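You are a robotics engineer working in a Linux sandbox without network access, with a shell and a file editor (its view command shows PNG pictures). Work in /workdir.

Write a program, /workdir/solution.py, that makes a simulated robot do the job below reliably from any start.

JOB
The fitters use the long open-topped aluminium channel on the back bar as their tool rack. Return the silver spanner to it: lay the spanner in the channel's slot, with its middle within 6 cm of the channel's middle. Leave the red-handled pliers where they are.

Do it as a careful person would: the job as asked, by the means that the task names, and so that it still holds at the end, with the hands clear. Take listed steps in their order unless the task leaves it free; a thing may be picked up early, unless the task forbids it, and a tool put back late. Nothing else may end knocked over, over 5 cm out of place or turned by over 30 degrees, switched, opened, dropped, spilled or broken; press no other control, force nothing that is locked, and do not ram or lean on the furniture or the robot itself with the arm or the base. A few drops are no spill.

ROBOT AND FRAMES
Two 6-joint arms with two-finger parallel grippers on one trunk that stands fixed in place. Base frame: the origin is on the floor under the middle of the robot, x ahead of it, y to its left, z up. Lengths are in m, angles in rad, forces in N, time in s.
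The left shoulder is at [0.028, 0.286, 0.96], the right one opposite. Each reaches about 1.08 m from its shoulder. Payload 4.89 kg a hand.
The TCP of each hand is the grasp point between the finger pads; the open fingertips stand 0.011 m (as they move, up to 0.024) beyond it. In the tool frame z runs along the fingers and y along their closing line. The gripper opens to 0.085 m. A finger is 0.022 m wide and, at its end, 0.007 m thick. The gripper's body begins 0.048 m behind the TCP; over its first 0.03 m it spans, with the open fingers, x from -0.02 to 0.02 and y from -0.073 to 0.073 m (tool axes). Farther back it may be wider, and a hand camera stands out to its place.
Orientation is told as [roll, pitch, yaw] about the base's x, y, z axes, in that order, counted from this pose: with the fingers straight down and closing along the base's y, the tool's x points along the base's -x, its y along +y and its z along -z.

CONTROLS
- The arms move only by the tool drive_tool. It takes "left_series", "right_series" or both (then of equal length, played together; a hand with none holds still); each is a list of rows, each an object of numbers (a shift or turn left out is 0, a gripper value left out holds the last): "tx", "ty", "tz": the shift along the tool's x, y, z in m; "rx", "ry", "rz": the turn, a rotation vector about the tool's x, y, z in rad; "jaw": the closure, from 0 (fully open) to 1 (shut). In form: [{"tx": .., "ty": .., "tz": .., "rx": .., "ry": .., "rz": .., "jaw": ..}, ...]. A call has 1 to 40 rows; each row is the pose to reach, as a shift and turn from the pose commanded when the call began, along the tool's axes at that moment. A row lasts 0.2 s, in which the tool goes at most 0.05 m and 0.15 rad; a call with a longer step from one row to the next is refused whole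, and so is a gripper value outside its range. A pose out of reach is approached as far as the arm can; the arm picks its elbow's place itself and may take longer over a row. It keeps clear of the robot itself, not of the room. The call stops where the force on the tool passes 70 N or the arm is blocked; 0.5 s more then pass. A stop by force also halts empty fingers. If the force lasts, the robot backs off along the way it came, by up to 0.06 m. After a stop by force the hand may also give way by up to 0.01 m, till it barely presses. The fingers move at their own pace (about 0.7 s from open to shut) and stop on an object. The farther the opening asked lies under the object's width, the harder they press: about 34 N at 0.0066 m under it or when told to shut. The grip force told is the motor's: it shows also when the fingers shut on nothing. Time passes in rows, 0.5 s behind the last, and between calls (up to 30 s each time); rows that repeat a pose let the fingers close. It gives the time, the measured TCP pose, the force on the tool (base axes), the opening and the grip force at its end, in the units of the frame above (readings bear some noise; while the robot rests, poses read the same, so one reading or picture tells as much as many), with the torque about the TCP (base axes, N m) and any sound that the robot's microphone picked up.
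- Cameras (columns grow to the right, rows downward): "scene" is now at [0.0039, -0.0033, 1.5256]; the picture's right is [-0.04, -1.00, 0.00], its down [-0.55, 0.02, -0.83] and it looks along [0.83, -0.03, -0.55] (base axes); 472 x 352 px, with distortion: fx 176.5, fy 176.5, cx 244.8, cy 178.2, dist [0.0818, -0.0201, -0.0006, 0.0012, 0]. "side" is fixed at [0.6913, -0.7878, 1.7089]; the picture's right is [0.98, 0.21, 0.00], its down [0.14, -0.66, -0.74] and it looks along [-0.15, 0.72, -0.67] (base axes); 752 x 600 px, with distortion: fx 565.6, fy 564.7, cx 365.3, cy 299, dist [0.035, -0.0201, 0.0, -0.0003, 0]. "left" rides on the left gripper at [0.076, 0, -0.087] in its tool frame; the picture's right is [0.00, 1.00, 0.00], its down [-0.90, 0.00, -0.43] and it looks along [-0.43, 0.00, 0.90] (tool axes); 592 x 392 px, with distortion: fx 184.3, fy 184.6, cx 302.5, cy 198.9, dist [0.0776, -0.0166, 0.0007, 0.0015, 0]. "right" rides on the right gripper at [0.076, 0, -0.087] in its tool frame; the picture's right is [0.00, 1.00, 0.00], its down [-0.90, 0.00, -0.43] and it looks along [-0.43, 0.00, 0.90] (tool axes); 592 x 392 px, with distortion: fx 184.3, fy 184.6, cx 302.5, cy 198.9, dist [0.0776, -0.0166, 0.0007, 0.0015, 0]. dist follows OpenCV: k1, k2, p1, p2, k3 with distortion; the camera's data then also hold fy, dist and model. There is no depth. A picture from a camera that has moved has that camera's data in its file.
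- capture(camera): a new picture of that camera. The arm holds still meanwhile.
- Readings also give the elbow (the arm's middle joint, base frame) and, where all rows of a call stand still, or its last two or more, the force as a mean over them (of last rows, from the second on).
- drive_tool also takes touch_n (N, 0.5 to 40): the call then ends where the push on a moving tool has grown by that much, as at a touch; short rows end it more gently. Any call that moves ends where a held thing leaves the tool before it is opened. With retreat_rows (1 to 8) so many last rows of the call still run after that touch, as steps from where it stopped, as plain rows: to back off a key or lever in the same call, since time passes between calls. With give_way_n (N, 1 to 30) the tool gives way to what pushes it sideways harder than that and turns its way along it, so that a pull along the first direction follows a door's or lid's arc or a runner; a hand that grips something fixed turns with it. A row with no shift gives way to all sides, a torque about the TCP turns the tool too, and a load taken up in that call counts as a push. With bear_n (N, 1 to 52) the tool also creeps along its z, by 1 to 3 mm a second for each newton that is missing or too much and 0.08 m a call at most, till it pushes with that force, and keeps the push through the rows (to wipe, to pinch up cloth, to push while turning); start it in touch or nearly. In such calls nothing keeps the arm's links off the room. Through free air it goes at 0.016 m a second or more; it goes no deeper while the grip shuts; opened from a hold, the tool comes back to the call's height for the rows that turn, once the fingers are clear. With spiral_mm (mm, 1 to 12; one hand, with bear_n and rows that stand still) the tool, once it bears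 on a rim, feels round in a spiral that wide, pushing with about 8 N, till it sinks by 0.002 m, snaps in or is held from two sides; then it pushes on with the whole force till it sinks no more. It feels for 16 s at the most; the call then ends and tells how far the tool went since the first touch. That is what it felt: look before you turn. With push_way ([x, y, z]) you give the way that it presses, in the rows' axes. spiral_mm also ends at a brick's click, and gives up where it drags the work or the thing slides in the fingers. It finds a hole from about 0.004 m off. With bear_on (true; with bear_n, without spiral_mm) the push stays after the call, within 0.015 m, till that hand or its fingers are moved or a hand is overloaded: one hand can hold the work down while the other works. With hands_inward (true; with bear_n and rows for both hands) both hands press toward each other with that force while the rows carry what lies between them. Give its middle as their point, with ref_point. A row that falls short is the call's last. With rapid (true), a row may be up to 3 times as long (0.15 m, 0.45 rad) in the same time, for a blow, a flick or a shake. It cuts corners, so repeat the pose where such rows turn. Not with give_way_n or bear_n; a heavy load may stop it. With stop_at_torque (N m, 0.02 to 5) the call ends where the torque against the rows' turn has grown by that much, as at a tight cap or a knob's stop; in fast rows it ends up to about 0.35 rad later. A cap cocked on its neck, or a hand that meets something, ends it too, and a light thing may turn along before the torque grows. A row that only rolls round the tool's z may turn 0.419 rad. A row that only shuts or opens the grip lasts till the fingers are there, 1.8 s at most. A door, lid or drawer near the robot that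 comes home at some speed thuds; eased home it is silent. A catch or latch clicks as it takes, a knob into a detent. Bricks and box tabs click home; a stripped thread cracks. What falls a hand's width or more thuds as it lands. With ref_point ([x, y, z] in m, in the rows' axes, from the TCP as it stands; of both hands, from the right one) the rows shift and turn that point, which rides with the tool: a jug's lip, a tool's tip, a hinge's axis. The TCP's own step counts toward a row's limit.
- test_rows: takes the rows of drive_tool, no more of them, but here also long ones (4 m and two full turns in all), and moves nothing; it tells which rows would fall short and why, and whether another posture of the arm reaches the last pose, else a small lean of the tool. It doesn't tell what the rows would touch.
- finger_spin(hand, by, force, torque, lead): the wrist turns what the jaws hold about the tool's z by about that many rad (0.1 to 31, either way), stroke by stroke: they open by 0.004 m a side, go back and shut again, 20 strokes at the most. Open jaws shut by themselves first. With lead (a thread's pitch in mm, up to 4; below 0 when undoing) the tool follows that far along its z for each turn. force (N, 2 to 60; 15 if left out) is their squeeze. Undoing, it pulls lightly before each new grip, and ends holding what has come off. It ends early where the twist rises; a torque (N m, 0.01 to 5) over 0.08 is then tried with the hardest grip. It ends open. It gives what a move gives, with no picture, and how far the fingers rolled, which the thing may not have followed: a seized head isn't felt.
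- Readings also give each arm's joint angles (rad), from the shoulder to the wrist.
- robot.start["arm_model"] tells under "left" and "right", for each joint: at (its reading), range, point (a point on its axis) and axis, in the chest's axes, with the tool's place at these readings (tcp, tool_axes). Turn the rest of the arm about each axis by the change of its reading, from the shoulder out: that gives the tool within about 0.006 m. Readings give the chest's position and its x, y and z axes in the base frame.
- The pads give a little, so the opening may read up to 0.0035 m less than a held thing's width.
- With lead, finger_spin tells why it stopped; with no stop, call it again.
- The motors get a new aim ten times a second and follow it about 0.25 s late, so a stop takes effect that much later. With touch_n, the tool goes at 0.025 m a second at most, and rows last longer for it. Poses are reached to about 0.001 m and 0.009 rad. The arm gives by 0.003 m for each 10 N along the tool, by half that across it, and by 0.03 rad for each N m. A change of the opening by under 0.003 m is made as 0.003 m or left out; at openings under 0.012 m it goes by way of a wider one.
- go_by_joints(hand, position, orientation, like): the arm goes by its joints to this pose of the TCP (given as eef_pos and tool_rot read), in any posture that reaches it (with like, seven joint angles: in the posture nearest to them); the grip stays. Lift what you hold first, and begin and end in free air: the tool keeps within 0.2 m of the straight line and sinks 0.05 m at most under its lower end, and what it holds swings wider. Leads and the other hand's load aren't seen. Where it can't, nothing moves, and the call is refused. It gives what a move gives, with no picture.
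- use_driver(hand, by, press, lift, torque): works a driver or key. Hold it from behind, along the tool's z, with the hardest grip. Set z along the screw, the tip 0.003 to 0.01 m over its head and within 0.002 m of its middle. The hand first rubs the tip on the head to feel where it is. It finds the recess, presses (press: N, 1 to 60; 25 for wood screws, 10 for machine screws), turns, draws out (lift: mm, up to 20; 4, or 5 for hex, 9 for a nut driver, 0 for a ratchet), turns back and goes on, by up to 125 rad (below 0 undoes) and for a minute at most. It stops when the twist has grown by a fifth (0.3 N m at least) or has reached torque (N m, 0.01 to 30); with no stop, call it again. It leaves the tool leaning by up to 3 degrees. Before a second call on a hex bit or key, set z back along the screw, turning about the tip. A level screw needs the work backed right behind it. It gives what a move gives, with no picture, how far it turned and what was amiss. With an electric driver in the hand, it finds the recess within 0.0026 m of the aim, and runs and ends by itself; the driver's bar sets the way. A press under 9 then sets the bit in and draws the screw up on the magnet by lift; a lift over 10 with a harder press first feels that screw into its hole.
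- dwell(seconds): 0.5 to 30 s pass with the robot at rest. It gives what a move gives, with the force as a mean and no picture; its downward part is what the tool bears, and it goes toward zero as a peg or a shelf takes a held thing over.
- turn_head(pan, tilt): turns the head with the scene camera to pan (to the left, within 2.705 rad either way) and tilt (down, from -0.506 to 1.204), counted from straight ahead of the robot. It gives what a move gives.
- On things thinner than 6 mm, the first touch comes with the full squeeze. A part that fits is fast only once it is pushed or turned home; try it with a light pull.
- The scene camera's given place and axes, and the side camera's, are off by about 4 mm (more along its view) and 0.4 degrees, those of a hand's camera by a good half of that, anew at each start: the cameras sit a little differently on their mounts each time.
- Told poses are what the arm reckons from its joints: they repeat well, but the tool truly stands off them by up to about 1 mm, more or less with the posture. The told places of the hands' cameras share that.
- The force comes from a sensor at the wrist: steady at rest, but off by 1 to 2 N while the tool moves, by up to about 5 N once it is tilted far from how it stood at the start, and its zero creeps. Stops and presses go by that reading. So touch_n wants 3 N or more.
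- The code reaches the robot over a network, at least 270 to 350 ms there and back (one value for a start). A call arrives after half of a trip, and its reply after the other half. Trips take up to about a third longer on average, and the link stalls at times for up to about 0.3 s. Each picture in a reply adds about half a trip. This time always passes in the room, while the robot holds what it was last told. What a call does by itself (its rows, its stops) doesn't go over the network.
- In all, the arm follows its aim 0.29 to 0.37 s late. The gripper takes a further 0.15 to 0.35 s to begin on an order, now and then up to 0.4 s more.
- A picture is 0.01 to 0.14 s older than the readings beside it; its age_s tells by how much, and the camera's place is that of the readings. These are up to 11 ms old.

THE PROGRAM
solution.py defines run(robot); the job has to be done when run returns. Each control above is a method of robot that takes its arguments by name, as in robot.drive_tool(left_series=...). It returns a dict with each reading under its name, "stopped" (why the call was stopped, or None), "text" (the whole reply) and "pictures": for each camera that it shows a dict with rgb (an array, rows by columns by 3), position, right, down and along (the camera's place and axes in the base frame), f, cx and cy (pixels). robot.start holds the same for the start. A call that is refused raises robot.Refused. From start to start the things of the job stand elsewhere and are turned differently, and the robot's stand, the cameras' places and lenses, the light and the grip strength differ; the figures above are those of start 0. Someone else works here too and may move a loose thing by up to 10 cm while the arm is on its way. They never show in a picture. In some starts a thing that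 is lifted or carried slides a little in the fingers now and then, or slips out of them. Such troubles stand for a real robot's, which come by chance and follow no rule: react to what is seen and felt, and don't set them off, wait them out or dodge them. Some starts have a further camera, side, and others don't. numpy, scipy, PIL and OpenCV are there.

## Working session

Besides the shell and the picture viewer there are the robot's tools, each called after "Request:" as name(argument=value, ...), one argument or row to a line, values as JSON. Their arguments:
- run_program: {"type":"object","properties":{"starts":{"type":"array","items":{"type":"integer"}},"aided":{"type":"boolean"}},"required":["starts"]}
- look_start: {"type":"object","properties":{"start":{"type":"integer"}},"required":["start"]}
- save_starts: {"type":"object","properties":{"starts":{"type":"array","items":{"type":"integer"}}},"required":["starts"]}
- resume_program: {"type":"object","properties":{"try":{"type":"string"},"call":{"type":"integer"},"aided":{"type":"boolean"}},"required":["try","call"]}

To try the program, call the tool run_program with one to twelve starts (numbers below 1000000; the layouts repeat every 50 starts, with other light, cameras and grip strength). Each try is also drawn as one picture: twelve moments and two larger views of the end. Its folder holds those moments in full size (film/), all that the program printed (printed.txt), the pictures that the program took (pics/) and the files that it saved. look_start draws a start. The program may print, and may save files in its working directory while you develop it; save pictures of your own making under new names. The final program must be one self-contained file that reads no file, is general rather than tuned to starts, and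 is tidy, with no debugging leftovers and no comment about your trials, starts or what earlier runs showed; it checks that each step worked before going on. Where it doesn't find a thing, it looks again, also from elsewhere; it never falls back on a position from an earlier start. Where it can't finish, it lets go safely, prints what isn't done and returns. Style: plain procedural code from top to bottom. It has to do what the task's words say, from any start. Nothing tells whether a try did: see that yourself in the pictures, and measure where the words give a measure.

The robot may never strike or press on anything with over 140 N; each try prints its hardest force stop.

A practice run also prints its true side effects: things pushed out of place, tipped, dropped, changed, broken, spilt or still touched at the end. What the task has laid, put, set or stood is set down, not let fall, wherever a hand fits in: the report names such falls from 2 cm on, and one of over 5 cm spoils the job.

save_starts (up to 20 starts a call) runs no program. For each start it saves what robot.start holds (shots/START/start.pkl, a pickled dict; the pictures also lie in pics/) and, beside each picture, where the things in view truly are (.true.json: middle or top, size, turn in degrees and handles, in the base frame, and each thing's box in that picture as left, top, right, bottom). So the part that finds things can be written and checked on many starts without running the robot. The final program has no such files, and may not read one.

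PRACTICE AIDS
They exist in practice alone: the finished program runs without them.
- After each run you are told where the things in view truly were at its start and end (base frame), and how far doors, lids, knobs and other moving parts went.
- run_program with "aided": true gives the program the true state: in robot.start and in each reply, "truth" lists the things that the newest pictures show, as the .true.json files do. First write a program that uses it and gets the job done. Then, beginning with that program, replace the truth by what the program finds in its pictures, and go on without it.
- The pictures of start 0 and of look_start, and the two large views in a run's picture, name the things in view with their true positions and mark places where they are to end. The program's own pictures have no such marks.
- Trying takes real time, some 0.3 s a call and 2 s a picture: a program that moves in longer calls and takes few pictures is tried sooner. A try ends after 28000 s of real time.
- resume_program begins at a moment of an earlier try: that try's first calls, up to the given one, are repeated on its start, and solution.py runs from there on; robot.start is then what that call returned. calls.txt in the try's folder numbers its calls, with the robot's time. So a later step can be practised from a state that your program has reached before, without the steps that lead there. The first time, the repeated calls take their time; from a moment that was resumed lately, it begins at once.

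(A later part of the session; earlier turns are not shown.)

View /workdir/view/s8372.png

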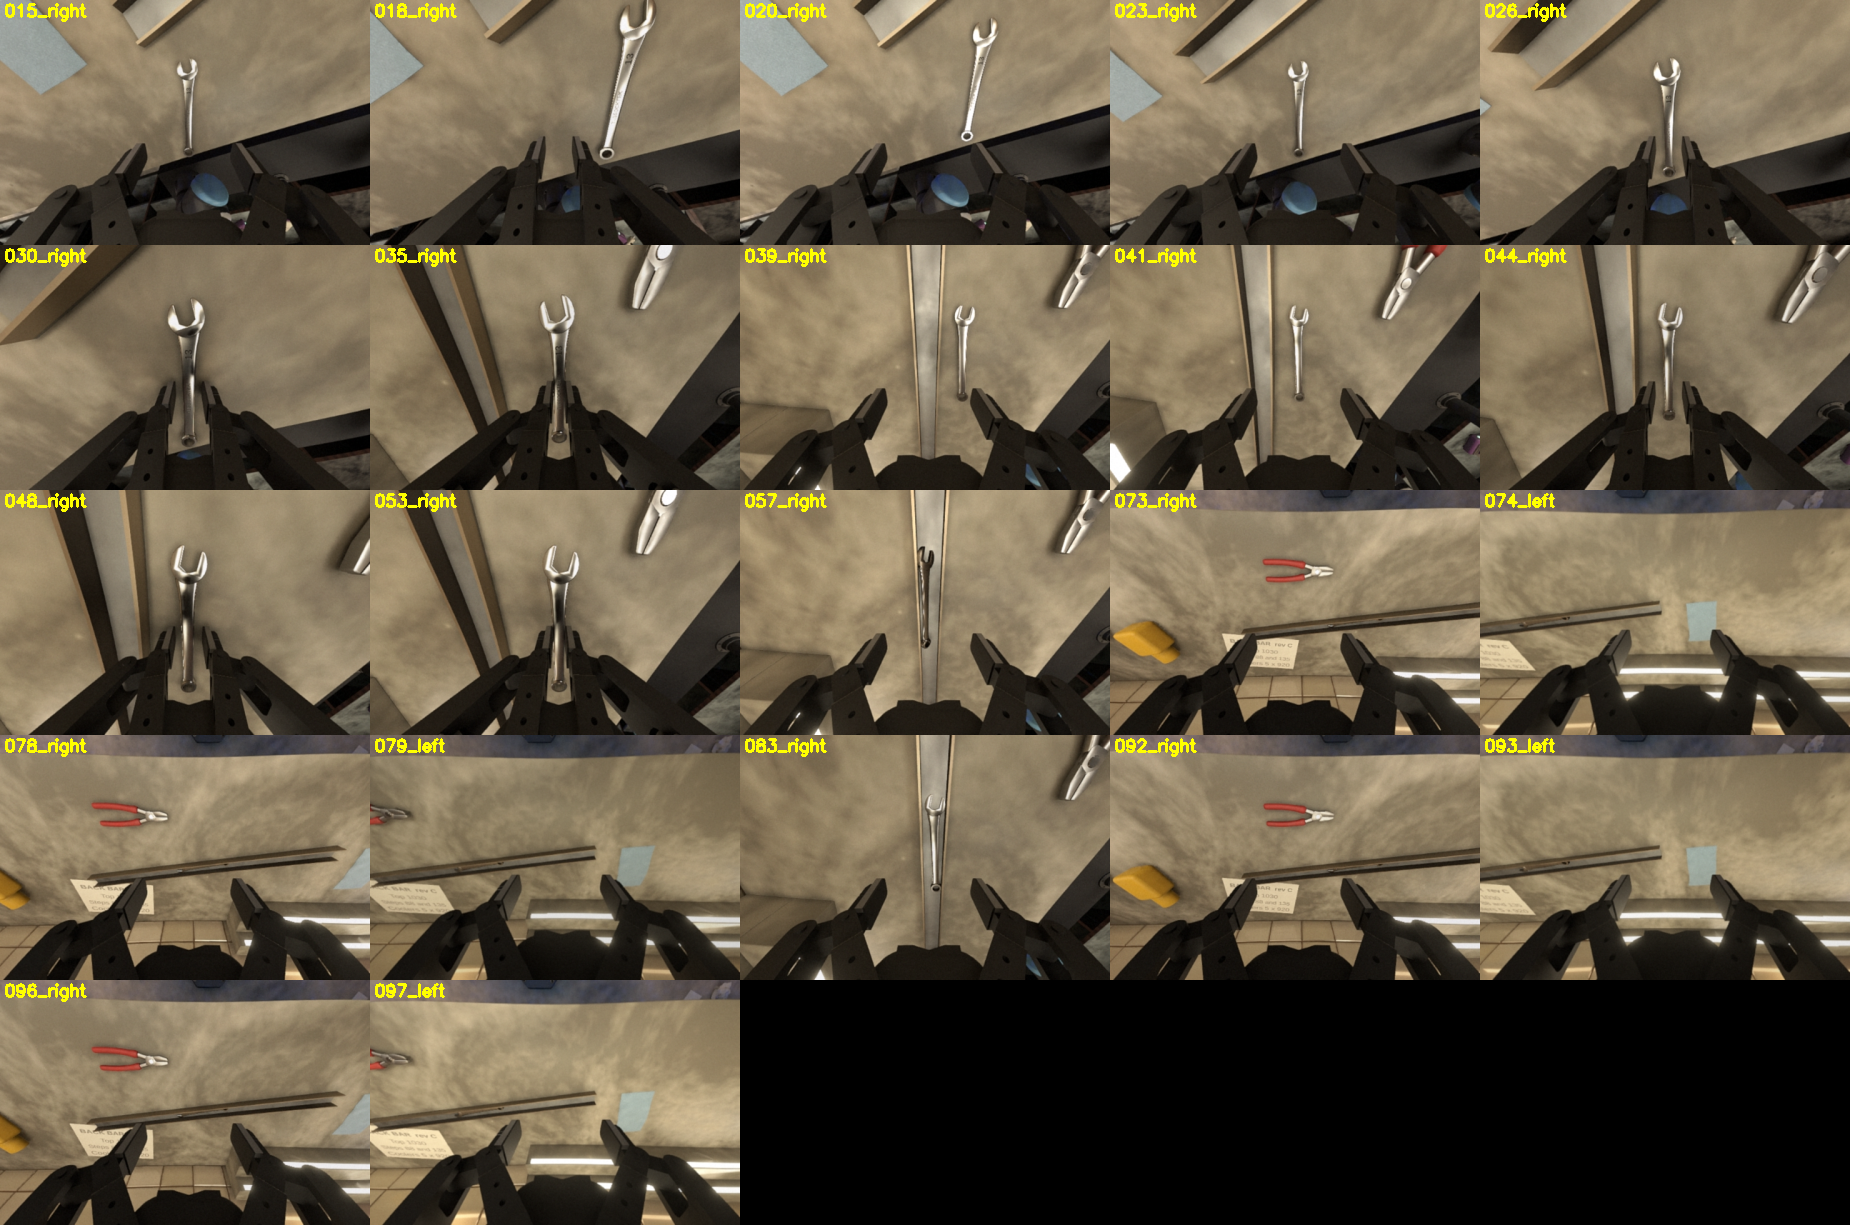

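View /workdir/view/s8210.png

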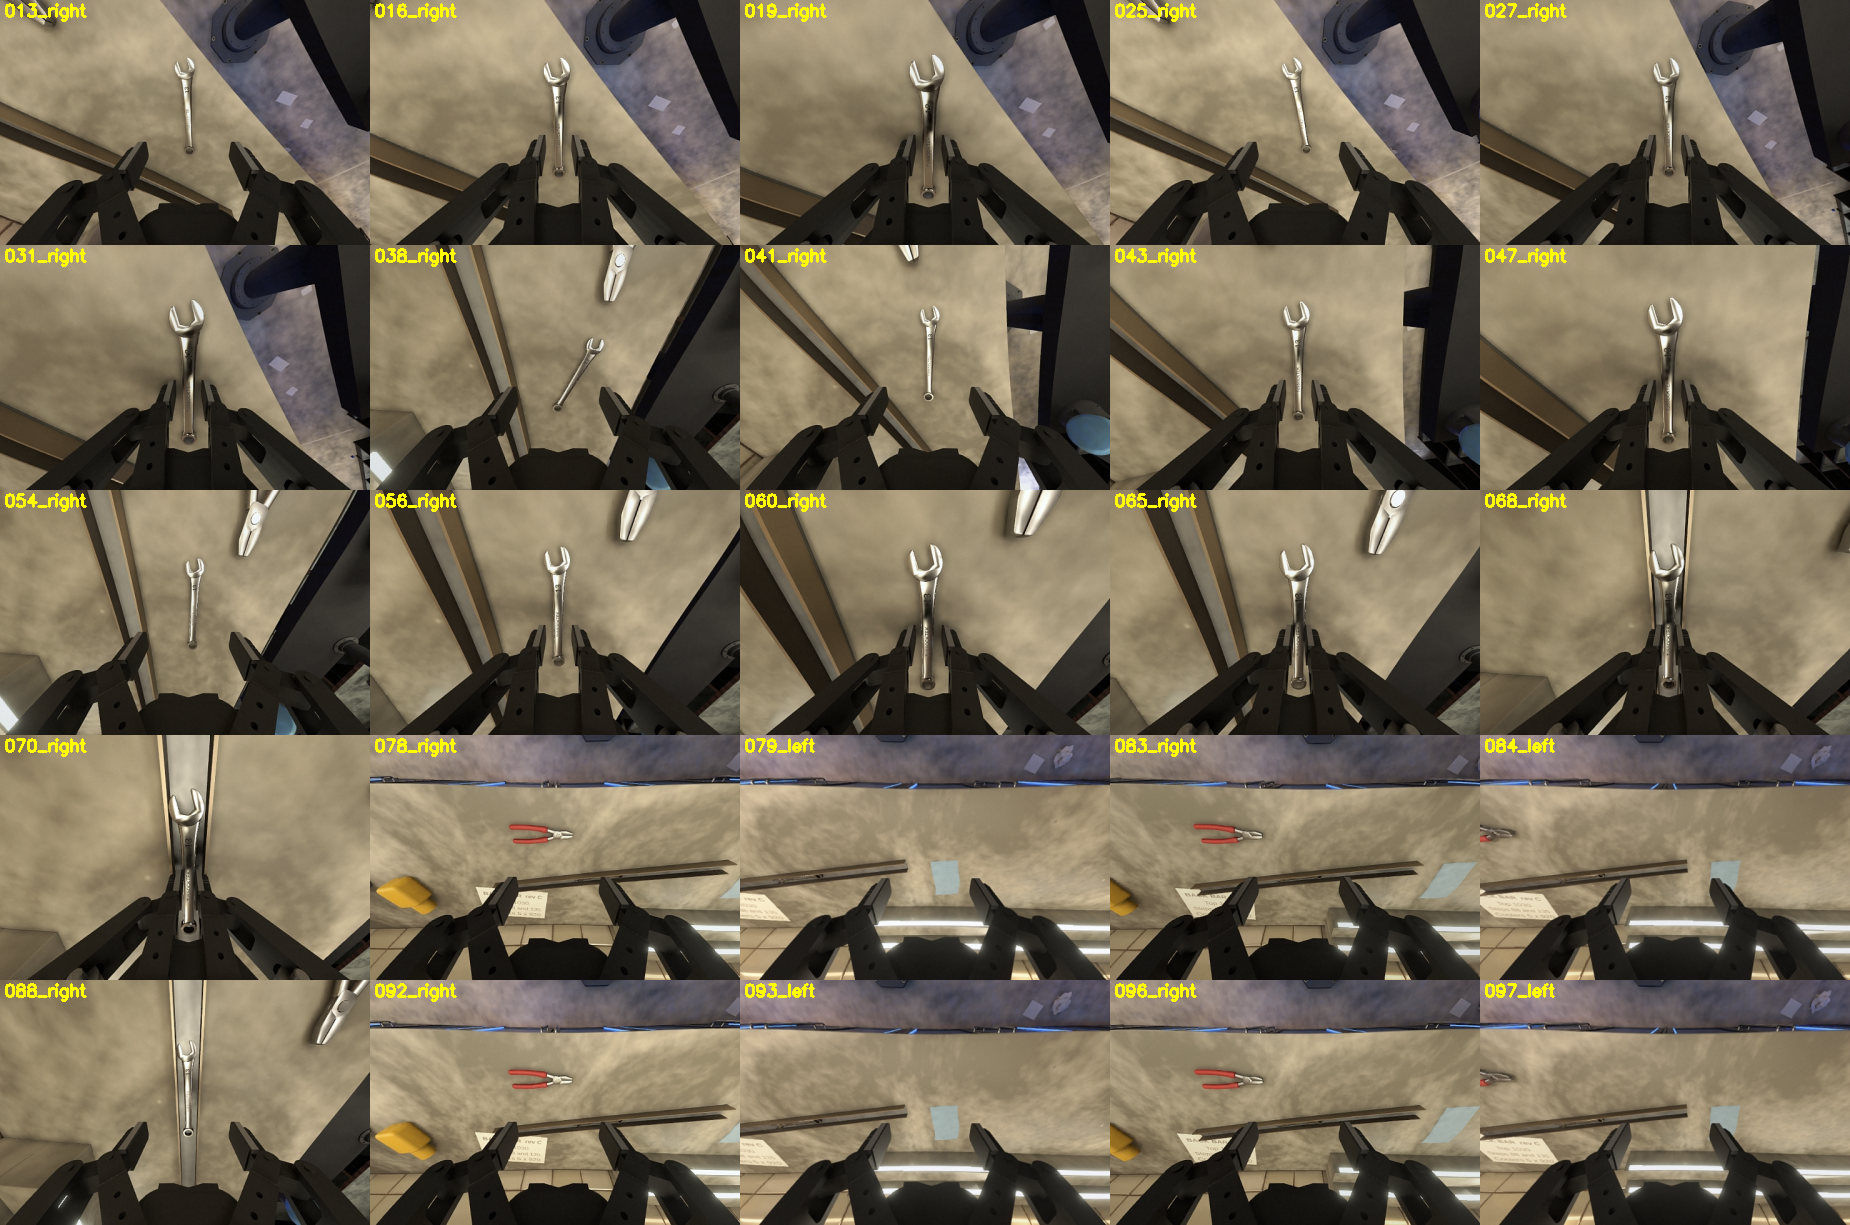

